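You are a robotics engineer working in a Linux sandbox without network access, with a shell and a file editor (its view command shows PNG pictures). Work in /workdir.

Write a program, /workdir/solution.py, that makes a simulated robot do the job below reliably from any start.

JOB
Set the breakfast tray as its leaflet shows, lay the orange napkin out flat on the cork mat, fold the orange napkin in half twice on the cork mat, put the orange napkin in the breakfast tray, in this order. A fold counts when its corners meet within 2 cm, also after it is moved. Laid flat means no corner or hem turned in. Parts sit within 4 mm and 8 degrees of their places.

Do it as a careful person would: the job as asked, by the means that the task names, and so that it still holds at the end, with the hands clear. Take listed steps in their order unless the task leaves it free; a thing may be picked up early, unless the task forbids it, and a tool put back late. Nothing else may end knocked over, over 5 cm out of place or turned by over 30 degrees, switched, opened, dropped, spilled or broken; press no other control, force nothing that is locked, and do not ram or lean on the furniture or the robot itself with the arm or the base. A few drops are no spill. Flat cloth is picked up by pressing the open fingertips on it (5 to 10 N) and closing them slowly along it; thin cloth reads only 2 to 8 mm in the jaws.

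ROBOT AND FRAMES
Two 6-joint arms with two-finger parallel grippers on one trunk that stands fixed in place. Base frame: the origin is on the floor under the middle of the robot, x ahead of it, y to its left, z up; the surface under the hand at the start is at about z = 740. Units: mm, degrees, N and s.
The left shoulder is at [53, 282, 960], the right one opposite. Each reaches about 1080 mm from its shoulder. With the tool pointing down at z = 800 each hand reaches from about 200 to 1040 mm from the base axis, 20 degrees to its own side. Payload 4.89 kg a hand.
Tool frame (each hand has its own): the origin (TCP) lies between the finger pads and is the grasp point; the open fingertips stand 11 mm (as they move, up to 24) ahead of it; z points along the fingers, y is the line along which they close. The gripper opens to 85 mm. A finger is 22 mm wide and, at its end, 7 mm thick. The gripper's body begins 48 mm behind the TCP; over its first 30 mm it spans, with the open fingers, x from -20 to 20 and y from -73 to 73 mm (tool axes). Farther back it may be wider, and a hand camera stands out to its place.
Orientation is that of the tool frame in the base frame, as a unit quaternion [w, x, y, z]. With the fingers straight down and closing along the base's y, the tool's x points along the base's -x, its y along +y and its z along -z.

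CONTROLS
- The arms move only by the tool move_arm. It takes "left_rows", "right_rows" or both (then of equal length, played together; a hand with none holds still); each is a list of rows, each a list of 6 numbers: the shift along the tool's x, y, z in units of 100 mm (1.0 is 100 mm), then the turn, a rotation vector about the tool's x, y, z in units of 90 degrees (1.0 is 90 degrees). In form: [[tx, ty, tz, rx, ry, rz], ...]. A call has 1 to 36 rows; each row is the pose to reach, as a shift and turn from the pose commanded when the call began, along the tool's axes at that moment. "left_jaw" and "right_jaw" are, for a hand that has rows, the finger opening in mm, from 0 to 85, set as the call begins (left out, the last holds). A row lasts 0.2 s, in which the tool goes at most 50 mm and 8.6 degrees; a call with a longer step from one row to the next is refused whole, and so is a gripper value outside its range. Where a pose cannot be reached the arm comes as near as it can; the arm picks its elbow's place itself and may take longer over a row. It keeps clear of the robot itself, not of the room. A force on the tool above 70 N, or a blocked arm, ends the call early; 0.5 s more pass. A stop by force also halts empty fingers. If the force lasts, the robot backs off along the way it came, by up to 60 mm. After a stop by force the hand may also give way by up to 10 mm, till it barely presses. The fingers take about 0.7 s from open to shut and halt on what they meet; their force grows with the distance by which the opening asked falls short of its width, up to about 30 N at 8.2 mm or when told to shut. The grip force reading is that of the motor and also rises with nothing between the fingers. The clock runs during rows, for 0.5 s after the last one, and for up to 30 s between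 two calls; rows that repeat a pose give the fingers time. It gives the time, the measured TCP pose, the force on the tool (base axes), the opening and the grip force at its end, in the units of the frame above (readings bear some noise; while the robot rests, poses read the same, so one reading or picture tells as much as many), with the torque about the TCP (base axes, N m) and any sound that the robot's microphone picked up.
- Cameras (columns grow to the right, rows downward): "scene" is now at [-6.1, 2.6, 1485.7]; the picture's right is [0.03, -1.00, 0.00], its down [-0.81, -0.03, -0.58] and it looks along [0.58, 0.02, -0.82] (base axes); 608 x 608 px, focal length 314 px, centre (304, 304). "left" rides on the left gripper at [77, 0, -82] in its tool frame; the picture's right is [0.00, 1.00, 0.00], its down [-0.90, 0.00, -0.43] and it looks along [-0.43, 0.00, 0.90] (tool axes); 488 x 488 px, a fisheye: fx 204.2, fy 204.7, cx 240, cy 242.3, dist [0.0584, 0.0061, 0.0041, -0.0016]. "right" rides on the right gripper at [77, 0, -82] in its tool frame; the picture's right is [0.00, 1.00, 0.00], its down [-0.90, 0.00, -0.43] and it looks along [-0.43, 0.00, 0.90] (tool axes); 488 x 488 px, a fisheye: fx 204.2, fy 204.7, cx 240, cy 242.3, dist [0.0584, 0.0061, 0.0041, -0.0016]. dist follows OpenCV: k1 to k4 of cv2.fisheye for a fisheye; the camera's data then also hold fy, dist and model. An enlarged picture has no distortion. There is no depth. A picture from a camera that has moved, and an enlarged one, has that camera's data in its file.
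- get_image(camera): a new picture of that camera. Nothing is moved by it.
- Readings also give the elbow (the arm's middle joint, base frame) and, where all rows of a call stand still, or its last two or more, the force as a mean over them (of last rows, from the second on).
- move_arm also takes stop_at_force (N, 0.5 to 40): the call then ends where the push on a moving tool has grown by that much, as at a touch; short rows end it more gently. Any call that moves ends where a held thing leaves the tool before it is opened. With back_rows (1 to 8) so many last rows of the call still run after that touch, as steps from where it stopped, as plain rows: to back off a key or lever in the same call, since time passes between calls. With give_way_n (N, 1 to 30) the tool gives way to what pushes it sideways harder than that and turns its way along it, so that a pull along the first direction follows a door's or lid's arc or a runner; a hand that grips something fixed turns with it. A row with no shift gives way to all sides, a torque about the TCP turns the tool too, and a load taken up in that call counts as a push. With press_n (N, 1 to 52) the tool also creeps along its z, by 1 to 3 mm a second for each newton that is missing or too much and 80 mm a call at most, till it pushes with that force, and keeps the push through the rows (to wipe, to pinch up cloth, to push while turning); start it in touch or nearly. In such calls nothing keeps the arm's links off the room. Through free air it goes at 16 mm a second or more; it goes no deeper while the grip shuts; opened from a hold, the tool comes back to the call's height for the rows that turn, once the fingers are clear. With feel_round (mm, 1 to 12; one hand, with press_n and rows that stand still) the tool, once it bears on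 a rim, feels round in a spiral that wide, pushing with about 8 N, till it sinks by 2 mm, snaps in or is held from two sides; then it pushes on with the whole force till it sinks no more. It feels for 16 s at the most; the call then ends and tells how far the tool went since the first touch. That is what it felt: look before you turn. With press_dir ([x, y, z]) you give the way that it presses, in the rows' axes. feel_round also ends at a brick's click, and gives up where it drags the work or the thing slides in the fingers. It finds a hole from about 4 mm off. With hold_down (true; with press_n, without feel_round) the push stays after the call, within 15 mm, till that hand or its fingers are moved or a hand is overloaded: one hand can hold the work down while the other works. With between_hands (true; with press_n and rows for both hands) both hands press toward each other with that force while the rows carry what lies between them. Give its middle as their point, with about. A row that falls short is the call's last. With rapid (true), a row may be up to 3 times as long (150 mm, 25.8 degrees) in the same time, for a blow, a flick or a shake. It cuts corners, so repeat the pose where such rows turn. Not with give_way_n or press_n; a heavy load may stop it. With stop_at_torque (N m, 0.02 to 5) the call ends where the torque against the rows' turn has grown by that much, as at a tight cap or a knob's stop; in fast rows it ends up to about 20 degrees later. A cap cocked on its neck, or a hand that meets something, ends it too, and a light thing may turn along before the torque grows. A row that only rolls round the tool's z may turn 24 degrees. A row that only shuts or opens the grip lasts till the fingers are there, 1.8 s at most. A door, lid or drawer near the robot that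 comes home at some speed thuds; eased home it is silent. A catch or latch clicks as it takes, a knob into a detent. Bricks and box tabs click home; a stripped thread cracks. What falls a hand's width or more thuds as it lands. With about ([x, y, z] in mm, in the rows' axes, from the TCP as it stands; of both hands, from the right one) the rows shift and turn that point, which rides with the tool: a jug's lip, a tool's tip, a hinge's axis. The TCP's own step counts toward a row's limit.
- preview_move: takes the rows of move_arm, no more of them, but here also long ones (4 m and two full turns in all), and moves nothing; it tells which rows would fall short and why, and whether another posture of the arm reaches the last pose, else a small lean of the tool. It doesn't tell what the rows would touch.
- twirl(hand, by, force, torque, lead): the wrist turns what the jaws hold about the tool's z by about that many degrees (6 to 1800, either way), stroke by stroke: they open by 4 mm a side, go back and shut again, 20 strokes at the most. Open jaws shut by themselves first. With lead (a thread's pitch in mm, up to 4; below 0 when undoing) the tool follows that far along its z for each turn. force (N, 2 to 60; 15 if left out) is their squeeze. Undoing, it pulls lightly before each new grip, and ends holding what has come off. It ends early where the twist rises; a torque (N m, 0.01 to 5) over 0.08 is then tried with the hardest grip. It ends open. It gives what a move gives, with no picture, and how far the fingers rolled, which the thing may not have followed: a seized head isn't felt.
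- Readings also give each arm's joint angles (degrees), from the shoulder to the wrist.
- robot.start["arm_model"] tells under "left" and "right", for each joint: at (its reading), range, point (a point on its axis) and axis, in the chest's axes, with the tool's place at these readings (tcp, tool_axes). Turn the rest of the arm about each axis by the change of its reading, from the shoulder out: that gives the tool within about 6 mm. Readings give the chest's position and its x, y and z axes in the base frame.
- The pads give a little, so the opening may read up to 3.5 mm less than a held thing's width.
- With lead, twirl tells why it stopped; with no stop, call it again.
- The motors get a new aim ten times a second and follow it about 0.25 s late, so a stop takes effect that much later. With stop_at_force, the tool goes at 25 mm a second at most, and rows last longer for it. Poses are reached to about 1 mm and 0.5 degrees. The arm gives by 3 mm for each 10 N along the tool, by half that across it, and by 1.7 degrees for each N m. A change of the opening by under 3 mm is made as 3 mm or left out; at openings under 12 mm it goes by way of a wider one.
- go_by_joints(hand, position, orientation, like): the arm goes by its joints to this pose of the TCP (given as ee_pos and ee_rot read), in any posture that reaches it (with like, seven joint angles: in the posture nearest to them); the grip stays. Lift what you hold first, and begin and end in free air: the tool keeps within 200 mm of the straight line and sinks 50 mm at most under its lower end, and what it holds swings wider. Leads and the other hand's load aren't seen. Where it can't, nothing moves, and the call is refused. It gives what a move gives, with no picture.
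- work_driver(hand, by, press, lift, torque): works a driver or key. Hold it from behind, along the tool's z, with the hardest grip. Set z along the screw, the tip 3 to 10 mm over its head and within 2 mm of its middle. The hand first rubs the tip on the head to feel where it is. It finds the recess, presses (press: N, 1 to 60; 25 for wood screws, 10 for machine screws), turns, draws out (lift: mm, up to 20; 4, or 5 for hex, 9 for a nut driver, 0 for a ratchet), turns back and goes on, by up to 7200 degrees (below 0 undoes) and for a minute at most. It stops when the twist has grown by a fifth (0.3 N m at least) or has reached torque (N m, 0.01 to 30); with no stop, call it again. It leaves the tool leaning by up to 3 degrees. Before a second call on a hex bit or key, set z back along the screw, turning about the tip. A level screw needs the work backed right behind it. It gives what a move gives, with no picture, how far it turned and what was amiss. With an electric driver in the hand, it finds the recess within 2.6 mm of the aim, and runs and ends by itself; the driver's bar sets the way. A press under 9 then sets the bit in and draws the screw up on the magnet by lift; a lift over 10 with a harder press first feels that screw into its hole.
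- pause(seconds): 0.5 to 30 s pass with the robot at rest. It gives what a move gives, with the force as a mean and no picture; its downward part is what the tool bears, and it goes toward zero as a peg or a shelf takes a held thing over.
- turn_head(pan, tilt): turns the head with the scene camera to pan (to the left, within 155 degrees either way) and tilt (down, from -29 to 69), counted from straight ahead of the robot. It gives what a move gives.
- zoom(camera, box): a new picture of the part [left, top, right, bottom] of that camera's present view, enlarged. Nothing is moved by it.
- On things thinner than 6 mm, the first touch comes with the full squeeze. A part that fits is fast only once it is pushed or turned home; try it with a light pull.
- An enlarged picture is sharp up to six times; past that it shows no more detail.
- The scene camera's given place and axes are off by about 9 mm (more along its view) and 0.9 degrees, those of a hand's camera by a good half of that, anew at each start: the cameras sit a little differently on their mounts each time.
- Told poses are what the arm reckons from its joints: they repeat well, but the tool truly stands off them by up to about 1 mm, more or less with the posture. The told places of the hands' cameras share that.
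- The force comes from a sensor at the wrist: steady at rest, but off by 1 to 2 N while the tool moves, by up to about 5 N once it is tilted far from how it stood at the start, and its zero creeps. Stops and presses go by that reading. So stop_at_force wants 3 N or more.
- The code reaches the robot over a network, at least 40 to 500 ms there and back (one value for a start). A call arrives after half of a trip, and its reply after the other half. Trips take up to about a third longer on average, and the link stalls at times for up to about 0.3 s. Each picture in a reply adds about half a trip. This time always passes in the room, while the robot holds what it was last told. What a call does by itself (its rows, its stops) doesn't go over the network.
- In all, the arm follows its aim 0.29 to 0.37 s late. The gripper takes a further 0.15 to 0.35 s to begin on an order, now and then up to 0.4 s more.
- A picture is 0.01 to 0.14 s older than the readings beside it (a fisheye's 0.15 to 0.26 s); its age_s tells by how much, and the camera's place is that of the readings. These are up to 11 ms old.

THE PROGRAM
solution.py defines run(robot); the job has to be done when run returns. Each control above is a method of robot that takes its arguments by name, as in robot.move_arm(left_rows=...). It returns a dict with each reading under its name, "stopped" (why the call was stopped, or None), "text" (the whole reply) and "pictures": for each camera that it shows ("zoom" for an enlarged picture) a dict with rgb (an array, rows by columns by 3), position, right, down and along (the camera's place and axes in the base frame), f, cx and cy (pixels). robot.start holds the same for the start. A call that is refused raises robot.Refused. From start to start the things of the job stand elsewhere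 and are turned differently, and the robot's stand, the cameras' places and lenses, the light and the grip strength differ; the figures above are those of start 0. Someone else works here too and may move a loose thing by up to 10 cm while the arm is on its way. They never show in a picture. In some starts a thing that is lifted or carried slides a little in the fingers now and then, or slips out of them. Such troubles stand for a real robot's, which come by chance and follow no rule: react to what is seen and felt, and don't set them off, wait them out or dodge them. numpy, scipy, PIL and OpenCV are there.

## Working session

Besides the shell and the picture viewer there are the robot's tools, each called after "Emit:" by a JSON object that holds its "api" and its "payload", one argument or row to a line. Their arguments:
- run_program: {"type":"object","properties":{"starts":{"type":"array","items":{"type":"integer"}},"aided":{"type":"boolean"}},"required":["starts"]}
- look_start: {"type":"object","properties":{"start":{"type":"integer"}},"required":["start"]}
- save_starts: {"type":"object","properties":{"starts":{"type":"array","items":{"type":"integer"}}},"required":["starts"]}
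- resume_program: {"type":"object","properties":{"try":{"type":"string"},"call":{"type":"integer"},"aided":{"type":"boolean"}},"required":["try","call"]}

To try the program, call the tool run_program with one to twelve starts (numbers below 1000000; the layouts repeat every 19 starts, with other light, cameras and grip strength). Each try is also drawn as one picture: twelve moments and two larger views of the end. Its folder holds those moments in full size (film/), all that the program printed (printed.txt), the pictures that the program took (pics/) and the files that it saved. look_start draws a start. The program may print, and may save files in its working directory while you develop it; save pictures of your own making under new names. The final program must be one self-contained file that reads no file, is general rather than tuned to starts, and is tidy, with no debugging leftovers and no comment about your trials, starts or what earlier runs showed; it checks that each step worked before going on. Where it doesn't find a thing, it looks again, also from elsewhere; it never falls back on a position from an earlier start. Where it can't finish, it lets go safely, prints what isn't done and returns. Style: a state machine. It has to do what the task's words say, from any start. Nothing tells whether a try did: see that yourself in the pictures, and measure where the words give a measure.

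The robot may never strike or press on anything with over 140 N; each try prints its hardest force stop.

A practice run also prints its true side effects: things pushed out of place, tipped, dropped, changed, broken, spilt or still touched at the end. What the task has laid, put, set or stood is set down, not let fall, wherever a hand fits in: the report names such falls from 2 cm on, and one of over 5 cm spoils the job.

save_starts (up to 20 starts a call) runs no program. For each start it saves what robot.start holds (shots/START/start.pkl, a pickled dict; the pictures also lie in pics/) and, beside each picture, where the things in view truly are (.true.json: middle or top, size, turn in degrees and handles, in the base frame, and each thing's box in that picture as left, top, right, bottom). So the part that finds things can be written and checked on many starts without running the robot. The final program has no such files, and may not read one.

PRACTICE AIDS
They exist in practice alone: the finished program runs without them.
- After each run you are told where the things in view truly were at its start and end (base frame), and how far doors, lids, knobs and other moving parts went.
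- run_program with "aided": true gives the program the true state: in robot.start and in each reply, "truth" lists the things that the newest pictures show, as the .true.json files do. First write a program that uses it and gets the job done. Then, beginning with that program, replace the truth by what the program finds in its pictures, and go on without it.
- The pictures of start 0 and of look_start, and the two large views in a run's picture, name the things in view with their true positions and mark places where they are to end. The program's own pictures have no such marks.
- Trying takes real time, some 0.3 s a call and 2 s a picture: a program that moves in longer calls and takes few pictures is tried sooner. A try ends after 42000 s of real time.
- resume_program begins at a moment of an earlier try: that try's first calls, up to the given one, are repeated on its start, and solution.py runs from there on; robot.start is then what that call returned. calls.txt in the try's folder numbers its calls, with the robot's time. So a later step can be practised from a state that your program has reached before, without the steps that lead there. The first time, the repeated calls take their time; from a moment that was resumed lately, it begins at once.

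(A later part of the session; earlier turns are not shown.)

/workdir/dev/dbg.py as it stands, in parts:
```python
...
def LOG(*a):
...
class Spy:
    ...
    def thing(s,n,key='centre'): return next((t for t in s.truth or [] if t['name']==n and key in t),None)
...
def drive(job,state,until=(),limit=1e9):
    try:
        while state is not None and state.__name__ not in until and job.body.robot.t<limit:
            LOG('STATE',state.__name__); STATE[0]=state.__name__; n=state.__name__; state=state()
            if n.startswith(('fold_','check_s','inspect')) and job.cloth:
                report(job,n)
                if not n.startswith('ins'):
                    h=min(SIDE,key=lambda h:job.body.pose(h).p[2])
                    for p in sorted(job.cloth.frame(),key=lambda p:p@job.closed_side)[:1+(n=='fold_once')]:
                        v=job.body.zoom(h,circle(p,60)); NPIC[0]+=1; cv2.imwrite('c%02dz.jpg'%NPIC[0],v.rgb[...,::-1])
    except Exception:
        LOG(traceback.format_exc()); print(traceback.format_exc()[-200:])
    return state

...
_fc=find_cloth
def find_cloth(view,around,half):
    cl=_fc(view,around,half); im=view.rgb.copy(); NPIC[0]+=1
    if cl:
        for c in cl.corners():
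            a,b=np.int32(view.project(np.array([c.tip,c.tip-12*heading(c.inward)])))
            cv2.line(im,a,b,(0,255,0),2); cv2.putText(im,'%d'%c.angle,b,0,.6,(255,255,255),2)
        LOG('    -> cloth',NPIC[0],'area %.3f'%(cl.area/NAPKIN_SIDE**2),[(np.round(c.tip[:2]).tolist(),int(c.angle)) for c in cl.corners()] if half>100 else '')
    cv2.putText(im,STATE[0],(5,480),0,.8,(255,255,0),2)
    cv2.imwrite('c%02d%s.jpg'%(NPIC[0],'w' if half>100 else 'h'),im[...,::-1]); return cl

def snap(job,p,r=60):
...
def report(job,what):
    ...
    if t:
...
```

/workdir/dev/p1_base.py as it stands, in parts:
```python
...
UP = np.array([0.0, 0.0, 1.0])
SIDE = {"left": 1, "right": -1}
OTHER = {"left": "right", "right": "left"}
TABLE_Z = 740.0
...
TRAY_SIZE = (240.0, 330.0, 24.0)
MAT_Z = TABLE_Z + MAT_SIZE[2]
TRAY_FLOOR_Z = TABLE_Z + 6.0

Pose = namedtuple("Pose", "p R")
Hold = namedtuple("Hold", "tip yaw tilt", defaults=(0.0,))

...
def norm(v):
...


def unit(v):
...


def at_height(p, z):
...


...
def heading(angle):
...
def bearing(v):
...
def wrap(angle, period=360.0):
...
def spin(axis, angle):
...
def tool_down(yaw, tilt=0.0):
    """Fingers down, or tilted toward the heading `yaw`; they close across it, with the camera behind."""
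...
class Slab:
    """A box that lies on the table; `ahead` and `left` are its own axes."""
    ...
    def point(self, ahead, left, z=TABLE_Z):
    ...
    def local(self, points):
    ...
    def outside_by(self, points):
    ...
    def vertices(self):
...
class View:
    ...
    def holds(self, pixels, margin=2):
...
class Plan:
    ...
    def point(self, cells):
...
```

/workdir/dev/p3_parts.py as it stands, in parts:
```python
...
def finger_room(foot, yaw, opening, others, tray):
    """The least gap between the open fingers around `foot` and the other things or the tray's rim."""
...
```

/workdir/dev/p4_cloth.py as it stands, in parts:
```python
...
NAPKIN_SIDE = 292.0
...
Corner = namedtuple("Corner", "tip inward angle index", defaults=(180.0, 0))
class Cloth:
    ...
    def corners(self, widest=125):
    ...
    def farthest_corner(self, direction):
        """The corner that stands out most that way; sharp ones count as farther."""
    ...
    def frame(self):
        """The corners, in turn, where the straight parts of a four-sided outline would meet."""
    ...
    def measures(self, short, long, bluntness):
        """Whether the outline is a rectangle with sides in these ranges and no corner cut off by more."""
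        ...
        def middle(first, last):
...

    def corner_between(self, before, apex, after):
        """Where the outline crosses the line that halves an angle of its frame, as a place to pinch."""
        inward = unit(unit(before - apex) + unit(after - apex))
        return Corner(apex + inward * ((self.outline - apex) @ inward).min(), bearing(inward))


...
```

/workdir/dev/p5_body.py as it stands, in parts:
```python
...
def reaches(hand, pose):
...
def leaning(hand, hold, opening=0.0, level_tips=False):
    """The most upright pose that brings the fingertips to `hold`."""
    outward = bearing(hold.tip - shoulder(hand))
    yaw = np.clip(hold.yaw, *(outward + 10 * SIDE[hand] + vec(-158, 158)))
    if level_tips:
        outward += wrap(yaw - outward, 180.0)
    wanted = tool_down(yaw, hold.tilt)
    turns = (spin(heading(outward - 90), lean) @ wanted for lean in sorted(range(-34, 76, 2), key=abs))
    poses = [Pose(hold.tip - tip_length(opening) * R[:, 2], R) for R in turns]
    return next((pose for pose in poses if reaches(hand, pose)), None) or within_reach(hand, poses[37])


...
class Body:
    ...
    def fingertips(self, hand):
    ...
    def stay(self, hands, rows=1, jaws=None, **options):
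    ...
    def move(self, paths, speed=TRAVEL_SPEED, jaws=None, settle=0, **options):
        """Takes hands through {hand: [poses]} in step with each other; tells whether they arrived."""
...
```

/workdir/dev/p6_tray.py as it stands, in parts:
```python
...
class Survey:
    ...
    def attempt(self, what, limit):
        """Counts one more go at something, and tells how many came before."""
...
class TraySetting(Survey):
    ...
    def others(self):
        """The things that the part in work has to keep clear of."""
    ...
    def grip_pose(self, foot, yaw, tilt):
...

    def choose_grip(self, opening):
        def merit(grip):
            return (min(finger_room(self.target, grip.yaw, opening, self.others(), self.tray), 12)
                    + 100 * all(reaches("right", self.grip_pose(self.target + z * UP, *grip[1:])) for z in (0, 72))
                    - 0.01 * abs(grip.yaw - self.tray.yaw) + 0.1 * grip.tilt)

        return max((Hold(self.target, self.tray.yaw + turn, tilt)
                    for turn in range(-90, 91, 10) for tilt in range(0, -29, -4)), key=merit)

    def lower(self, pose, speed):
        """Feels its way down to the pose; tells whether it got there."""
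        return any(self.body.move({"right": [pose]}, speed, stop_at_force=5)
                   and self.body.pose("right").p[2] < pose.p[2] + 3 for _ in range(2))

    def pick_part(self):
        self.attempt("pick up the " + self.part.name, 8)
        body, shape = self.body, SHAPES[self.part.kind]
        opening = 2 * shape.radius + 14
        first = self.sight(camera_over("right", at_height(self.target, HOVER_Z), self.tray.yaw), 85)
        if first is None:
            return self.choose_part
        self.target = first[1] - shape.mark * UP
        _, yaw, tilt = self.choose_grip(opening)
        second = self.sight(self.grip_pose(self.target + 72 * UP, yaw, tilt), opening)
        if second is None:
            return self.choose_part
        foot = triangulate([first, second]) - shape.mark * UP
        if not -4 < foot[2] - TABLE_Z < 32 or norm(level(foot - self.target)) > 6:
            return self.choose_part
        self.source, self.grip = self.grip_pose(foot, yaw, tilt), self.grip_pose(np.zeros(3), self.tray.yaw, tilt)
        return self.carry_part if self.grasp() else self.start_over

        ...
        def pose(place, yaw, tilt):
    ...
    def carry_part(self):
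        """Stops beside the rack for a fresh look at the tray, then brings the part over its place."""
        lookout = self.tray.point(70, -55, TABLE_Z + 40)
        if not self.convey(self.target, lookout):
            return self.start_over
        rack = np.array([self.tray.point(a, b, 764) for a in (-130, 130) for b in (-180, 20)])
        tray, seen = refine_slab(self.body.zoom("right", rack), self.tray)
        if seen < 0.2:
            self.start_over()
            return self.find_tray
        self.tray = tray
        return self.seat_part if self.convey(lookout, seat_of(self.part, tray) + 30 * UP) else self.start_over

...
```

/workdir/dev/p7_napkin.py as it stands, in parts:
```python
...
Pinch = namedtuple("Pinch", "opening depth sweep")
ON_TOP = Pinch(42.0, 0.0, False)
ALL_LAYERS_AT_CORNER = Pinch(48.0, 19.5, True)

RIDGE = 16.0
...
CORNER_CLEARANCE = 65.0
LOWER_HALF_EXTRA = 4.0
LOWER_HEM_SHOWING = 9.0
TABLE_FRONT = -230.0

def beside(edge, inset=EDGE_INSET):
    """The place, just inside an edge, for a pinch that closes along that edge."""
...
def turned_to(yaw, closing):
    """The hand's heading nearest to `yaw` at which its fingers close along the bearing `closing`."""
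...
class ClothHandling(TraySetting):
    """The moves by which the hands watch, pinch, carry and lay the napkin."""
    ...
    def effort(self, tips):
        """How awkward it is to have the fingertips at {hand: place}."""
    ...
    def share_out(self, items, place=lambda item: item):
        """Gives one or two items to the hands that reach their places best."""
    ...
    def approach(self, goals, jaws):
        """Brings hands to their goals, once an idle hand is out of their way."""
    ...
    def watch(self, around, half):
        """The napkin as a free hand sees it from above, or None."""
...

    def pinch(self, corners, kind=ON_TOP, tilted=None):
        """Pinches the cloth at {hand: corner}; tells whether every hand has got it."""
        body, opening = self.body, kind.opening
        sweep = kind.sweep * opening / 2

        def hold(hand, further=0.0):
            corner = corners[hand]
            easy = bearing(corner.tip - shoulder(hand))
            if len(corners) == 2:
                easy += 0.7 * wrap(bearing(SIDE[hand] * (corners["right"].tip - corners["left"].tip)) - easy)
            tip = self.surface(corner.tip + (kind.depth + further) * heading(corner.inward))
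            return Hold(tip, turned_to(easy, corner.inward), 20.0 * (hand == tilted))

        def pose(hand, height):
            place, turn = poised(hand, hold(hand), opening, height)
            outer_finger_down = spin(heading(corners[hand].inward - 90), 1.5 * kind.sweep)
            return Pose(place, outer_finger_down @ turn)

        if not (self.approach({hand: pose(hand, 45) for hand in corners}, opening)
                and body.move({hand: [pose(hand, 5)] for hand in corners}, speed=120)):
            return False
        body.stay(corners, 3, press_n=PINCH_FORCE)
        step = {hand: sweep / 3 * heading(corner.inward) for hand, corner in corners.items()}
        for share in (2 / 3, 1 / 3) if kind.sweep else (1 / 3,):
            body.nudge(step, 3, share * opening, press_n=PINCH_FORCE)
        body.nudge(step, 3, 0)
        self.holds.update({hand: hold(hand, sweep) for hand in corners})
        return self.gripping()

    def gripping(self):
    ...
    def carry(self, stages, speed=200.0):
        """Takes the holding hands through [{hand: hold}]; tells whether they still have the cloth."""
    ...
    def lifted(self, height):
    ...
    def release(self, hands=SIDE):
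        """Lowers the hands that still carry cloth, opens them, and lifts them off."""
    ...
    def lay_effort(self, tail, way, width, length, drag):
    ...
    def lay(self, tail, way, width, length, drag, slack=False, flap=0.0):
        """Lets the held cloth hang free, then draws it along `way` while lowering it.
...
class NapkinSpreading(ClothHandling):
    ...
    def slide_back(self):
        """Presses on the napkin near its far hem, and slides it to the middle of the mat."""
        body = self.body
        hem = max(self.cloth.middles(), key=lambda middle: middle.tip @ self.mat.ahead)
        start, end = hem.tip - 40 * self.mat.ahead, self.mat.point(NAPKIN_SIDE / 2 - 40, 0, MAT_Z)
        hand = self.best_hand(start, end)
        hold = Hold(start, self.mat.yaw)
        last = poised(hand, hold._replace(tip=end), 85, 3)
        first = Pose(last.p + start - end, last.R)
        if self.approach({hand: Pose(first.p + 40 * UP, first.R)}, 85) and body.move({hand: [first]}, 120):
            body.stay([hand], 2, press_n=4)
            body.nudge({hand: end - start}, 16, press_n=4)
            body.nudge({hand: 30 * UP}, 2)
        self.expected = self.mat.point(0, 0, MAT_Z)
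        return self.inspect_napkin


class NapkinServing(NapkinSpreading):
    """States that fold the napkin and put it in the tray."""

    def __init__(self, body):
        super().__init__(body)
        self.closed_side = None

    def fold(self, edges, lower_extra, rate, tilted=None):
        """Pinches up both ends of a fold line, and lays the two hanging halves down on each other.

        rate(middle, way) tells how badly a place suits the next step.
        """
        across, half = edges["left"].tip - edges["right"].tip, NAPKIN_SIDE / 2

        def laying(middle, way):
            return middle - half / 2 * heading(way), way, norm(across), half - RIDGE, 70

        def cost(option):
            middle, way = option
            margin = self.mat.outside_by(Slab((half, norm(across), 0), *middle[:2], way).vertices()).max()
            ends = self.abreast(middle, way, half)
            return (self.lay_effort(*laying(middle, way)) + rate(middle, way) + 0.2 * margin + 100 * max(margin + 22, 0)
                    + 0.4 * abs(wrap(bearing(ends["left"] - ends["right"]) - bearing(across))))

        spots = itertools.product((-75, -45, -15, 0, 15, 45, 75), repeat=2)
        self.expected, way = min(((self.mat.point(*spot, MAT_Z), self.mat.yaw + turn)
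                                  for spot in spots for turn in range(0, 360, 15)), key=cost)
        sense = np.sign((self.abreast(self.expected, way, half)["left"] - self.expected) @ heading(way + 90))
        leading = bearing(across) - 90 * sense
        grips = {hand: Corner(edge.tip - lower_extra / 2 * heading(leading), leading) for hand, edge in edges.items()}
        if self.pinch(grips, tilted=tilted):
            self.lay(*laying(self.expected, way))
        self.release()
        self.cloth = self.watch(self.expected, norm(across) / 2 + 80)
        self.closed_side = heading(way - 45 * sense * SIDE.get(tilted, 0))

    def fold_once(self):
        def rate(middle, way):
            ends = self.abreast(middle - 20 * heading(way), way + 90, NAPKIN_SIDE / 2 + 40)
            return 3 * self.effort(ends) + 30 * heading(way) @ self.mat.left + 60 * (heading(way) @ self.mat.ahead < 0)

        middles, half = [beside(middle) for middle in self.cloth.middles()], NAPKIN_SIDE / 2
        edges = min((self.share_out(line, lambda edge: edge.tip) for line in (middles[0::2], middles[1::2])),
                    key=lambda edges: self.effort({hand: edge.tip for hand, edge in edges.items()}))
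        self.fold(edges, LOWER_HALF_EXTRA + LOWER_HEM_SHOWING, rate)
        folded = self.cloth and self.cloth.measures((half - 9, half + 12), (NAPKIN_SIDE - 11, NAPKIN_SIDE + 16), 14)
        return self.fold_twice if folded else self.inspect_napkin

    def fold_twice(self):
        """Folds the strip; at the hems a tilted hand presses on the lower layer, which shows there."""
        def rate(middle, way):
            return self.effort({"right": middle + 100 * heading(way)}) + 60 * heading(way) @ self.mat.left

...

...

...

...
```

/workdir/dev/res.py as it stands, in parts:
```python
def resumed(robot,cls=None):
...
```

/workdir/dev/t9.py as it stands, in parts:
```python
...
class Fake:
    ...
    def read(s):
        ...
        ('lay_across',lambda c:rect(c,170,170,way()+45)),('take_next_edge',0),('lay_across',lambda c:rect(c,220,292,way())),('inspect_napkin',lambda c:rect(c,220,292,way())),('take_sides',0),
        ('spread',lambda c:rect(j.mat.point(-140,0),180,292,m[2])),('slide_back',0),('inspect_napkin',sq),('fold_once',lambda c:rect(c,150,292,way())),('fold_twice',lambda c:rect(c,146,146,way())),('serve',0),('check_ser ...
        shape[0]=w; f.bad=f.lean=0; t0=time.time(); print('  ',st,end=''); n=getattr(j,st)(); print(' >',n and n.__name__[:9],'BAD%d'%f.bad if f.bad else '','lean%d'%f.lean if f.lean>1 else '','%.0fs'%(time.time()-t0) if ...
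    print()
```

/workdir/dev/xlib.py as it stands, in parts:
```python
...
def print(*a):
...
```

View /workdir/pics/m.png

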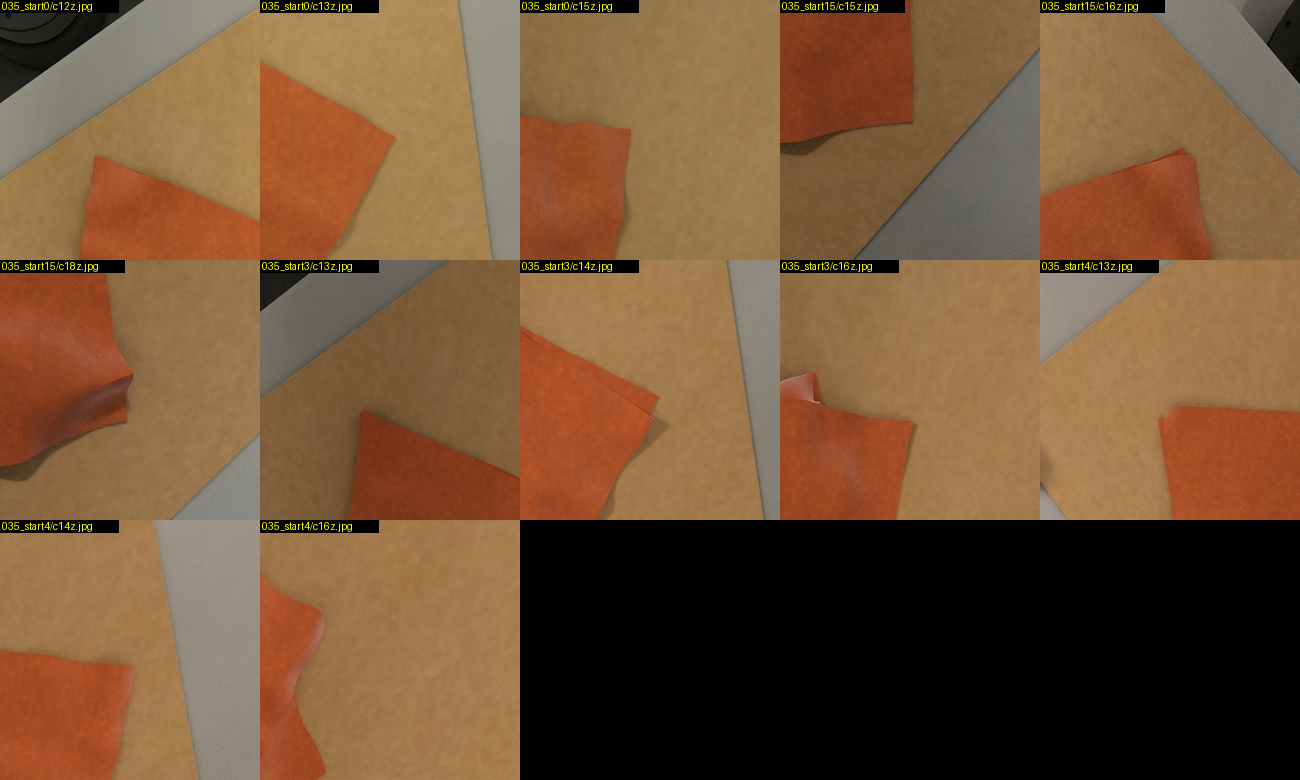

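```bash
cd /workdir && cp dev/p7_napkin.py dev/old_p7e.txt && python3 - <<'P'
def rep(s,a,b):
    assert a in s,a
    return s.replace(a,b)
p='dev/p1_base.py'; s=open(p).read()
s=rep(s,'Hold = namedtuple("Hold", "tip yaw tilt", defaults=(0.0,))','''# tip: where the fingertips are; slant: how far the fingers point to the left of the heading `yaw`.
Hold = namedtuple("Hold", "tip yaw slant", defaults=(0.0,))''')
s=rep(s,"TRAY_FLOOR_Z = TABLE_Z + 6.0\n","TRAY_FLOOR_Z = TABLE_Z + 6.0\nTRAY_RIM_Z = TABLE_Z + TRAY_SIZE[2]\n")
open(p,'w').write(s)
p='dev/p5_body.py'; s=open(p).read()
s=rep(s,"wanted = tool_down(yaw, hold.tilt)","wanted = spin(heading(yaw), hold.slant) @ tool_down(yaw)")
open(p,'w').write(s)
p='dev/p6_tray.py'; s=open(p).read()
a=s.index("    def choose_grip"); b=s.index("    def lower(")
s=s[:a]+'''    def choose_grip(self, opening):
        """The heading and tilt at which the hand reaches the target with most room for its fingers."""
        def merit(grip):
            yaw, tilt = grip
            return (min(finger_room(self.target, yaw, opening, self.others(), self.tray), 12)
                    + 100 * all(reaches("right", self.grip_pose(self.target + z * UP, *grip)) for z in (0, 72))
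                    - 0.01 * abs(yaw - self.tray.yaw) + 0.1 * tilt)

        return max(itertools.product(self.tray.yaw + np.arange(-90, 91, 10), range(0, -29, -4)), key=merit)

'''+s[b:]
s=rep(s,"_, yaw, tilt = self.choose_grip(opening)","yaw, tilt = self.choose_grip(opening)")
s=rep(s,"self.tray.point(a, b, 764)","self.tray.point(a, b, TRAY_RIM_Z)")
open(p,'w').write(s)

p='dev/p4_cloth.py'; s=open(p).read()
a=s.index("    def corner_between"); b=s.index("\ndef find_cloth")
s=s[:a]+'''    def side_facing(self, direction):
        return max(self.middles(), key=lambda middle: middle.tip @ direction)

    def corner_facing(self, direction):
        return max(self.frame(), key=lambda corner: corner @ direction)

'''+s[b:]
open(p,'w').write(s)

p='dev/p7_napkin.py'; s=open(p).read()
s=rep(s,"ALL_LAYERS_AT_CORNER = Pinch(48.0, 19.5, True)","ALL_LAYERS = Pinch(44.0, 17.0, True)")
s=rep(s,"LOWER_HALF_EXTRA = 4.0\nLOWER_HEM_SHOWING = 9.0\n","LOWER_HALF_EXTRA = 13.0\nJUT = 46.0\n")
s=rep(s,"def pinch(self, corners, kind=ON_TOP, tilted=None):","def pinch(self, corners, kind=ON_TOP):")
s=rep(s,'''            if len(corners) == 2:
                easy += 0.7 * wrap(bearing(SIDE[hand] * (corners["right"].tip - corners["left"].tip)) - easy)
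''','''            partner = {**self.holds, **corners}.get(OTHER[hand])
            if partner and (len(corners) == 2 or norm(partner.tip - corner.tip) < 180):
                easy += 0.7 * wrap(bearing(partner.tip - corner.tip) - easy)
''')
s=rep(s,"turned_to(easy, corner.inward), 20.0 * (hand == tilted))","turned_to(easy, corner.inward))")
s=rep(s,"hem = max(self.cloth.middles(), key=lambda middle: middle.tip @ self.mat.ahead)","hem = self.cloth.side_facing(self.mat.ahead)")
a=s.index("class NapkinServing")
s=s[:a]+'''class NapkinServing(NapkinSpreading):
    """States that fold the napkin and put it in the tray."""

    def __init__(self, body):
        super().__init__(body)
        self.across = self.along = None

    def plan_strip(self, width):
        """How to lay the first fold so that one pair of its corners juts over the tray's rim."""
        half = NAPKIN_SIDE / 2

        def laying(option):
            corner, across, along = option
            return corner + half * along, bearing(across), width, half - RIDGE, 70

        def cost(option):
            corner, across, along = option
            ends = [{"right": hem, "left": hem + half * across} for hem in (corner, corner + 1.2 * NAPKIN_SIDE * along)]
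            square = Slab((half, half, 0), *(corner + half * (1.5 * along + 0.5 * across))[:2], bearing(along))
            return (self.lay_effort(*laying(option)) + sum(map(self.effort, ends))
                    + 100 * max(self.mat.outside_by(square.vertices()).max() + 15, 0))

        ways = [heading(self.tray.yaw + turn) for turn in (45, 135)]
        best = min(((self.tray.point(ahead, TRAY_SIZE[1] / 2 - JUT, MAT_Z), *pair)
                    for ahead in range(-70, 71, 10) for pair in (ways, ways[::-1])), key=cost)
        _, self.across, self.along = best
        return laying(best)

    def fold_once(self):
        """Pinches up both ends of the fold line, and lays the two hanging halves down on each other."""
        middles, half = [beside(middle) for middle in self.cloth.middles()], NAPKIN_SIDE / 2
        edges = min((self.share_out(line, lambda edge: edge.tip) for line in (middles[0::2], middles[1::2])),
                    key=lambda edges: self.effort({hand: edge.tip for hand, edge in edges.items()}))
        line = edges["left"].tip - edges["right"].tip
        laying = self.plan_strip(norm(line))
        self.expected = laying[0] + half / 2 * self.across
        ends = self.share_out([self.expected + side * half * self.along for side in (-1, 1)])
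        leading = bearing(line) + bearing(self.across) - bearing(ends["left"] - ends["right"])
        if self.pinch({hand: Corner(edge.tip - LOWER_HALF_EXTRA / 2 * heading(leading), leading)
                       for hand, edge in edges.items()}):
            self.lay(*laying)
        self.release()
        self.cloth = self.watch(self.expected, 220)
        folded = self.cloth and self.cloth.measures((half - 11, half + 14), (NAPKIN_SIDE - 12, NAPKIN_SIDE + 20), 14)
        return self.take_corners if folded else self.inspect_napkin

    def take_corners(self):
        """Slips a finger under the corners that jut over the rim, and grips them flat."""
        body, outward = self.body, -unit(self.along + self.across)
        near = self.watch(at_height(self.cloth.corner_facing(outward), TRAY_RIM_Z + 4), 110)
        if near is None:
            return self.inspect_napkin
        hold = Hold(near.farthest_corner(outward).tip + 18 * self.along + 14 * self.across,
                    bearing(self.across), 45 * np.cross(self.across, self.along)[2])
        above, *way_in = (leaning("right", hold._replace(tip=hold.tip - back * self.along + up * UP))
                          for back, up in ((24, 40), (24, 0), (0, 0)))
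        if not (self.approach({"right": above}, 36) and body.move({"right": way_in}, 60)):
            return self.inspect_napkin
        body.stay(["right"], jaws=0)
        self.holds["right"] = hold
        return self.fold_twice if self.gripping() else self.inspect_napkin

    def fold_twice(self):
        """Takes the same end's fold too, and turns that end over, corners onto corners."""
        along, across = self.along, self.across
        first = self.holds["right"].tip
        end = first - 18 * along + (NAPKIN_SIDE / 2 - 30) * across
        if not self.pinch({"left": Corner(end, bearing(along))}, ALL_LAYERS):
            return self.inspect_napkin
        last = self.cloth.corner_facing(along - across) - 18 * along + 14 * across

        def stage(hold, share, height):
            shift = last - first - 2 * ((hold.tip - first) @ along) * along
            return Hold(at_height(hold.tip + share * shift, MAT_Z + height), hold.yaw, hold.slant * (1 - 1.4 * share))

        arc = [{hand: stage(hold, *step) for hand, hold in self.holds.items()}
               for step in ((0.05, 45), (0.35, 95), (0.6, 100), (0.8, 60), (0.95, 25), (1, 8), (1, 8))]
        self.carry(arc, 100)
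        self.release()
        self.expected = last + NAPKIN_SIDE / 5 * (across - along)
        self.cloth = self.watch(self.expected, 160)
        return self.serve if self.is_square() else self.inspect_napkin

    def is_square(self):
        side = (NAPKIN_SIDE / 2 - 12, NAPKIN_SIDE / 2 + 14)
        return self.cloth is not None and self.cloth.measures(side, side, 16)

    def serve(self):
        """Draws the folded napkin by its last fold, low over the rim and into the tray."""
        self.attempt("put the napkin in the tray", 6)
        edge = self.cloth.side_facing(-self.along)
        if self.pinch({"right": edge}, ALL_LAYERS):
            start, yaw, _ = self.holds["right"]
            final_yaw = yaw + wrap(self.tray.yaw + 90 - edge.inward)
            stages = [{"right": Hold(self.tray.point(0, left, MAT_Z + height), final_yaw)}
                      for left, height in ((180, 55), (60, 45), (-5, 12))
                      if left < max(self.tray.local(start)[1] - 50, 0)]
            if self.carry([self.lifted(30)], 100) and self.carry(stages, 80):
                self.along = self.tray.left
            self.expected = at_height(self.body.pose("right").p + 35 * self.along, TRAY_FLOOR_Z)
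        self.release()
        return self.check_served

    def check_served(self):
        self.cloth = self.watch(self.expected, 160)
        if not self.is_square():
            return self.inspect_napkin
        return self.serve if self.tray.outside_by(self.cloth.outline).max() > 0 else None
'''
open(p,'w').write(s)

p='dev/dbg.py'; s=open(p).read()
s=rep(s,"sorted(job.cloth.frame(),key=lambda p:p@job.closed_side)[:1+(n=='fold_once')]:","([np.array(job.body.robot.thing('orange napkin')['own_corners'][0])] if n!='fold_once' and job.body.robot.truth else []):")
open(p,'w').write(s)
open('dev/e7.py','w').write('''_c=ClothHandling.carry
def _carry(job,*a,**k):
    if STATE[0] in('fold_twice',): snap(job,job.holds['right'].tip,130)
    r=_c(job,*a,**k)
    if STATE[0] in('fold_twice','serve'): snap(job,job.holds['right'].tip,130)
    return r
ClothHandling.carry=_carry
def run(robot):
    spy,job=resumed(robot); job.expected=job.mat.point(0,0,MAT_Z); job.cloth=job.watch(job.expected,250); report(job,'start')
    for n in ('fold_once','take_corners','fold_twice','serve','check_served'):
        LOG('STATE',n); STATE[0]=n; s=getattr(job,n)(); LOG('  next',s and s.__name__)
        if n not in ('take_corners','serve'): report(job,n)
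        if n=='take_corners':
            snap(job,job.body.fingertips('right'),70)
            if not job.gripping(): break
''')
p='dev/t9.py'; s=open(p).read()
s=rep(s,"('fold_twice',lambda","('take_corners',lambda c:j.cloth),('fold_twice',lambda")
s=rep(s,"146,146,m[2]+45","146,146,m[2]")
s=rep(s,"print('  ',st,end='')","print(' ',st[-6:],end='')")
s=rep(s,"print(' >',n and n.__name__[:9],","print('',")
open(p,'w').write(s)
P
python3 dev/t9.py | sed 's/  */ /g; s/ ;/;/g'; ./rs 010_start0 e7.py
```

```text
(463, 125, 0)
 e_heap; aw_out [ [0. 0.] 105]; e_edge; aw_out [ [ 30. -30.] 105]; e_edge; across [ [-60. 30.] -15]; t_edge; across [ [-60. -30.] 30]; napkin; _sides; spread [ [-44. -0.] 180] lean30; e_back; napkin; d_once [ [ 58. -163.] 135.0]; orners lean39; _twice lean39; serve lean1; served;
(613, -25, 0)
 e_heap; aw_out [ [0. 0.] 105]; e_edge; aw_out [ [ 0. 30.] 105]; e_edge; across [ [-90. 30.] -15]; t_edge; across [ [-90. -0.] 15]; napkin; _sides; spread [ [-44. -0.] 180]; e_back; napkin; d_once [ [ -58. -163.] 45.0]; orners lean45; _twice BAD4 lean43; serve lean1; served;
(713, 125, 0)
 e_heap; aw_out [ [0. 0.] 105]; e_edge; aw_out [ [0. 0.] 105]; e_edge; across [ [-120. -30.] 0] lean3; t_edge; across [ [-120. -30.] 0]; napkin; _sides; spread [ [-44. -0.] 180]; e_back; napkin; d_once [ [ -58. -163.] 45.0]; orners lean45; _twice lean43; serve lean1; served;
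(813, 175, 0)
 e_heap; aw_out [ [-60. -90.] 75]; e_edge; aw_out [ [-90. -60.] 75]; e_edge; across [ [-90. 30.] -30] lean14; t_edge; across [ [-120. -60.] 0] lean4; napkin; _sides; spread [ [-44. -0.] 180] lean12; e_back; napkin; d_once [ [ -68. -163.] 45.0] lean14; orners lean42; _twice BAD6 lean42; serve lean1; served;
(663, -486, -45)
 e_heap; aw_out [ [-120. 150.] 315]; e_edge; aw_out [ [-120. 150.] 300]; e_edge lean40; across [ [-120. -30.] 45] lean34; t_edge; across [ [-120. 60.] 45] lean18; napkin; _sides; spread [ [-44. -0.] 180] lean60; e_back; napkin; d_once [ [ -68. -163.] 45.0] lean22; orners lean45; _twice lean54; serve lean1; served;
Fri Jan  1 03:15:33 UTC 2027
```

```bash
cd /workdir && ls dev && wc -l dev/p*.py dev/dbg.py dev/e7.py && cat dev/mk dev/rs 2>/dev/null; ls
```

```text
dbg.py
e1.py
e2.py
e3.py
e4.py
e5.py
e6.py
e7.py
e8.py
lp.py
old_p7.txt
old_p7b.txt
old_p7c.txt
old_p7d.txt
old_p7e.txt
p1_base.py
p2_see.py
p3_parts.py
p4_cloth.py
p5_body.py
p6_tray.py
p7_napkin.py
res.py
t1.py
t10.py
t2.py
t3.py
t4.py
t5.py
t6.py
t7.py
t8.py
t9.py
tl.py
xlib.py
xs.py
  180 dev/p1_base.py
  133 dev/p2_see.py
  190 dev/p3_parts.py
  120 dev/p4_cloth.py
  194 dev/p5_body.py
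  306 dev/p6_tray.py
  437 dev/p7_napkin.py
   75 dev/dbg.py
   15 dev/e7.py
 1650 total
__pycache__
dev
lg
mk
mont.py
pics
rs
runs
shots
sm.py
solution.py
start0
```

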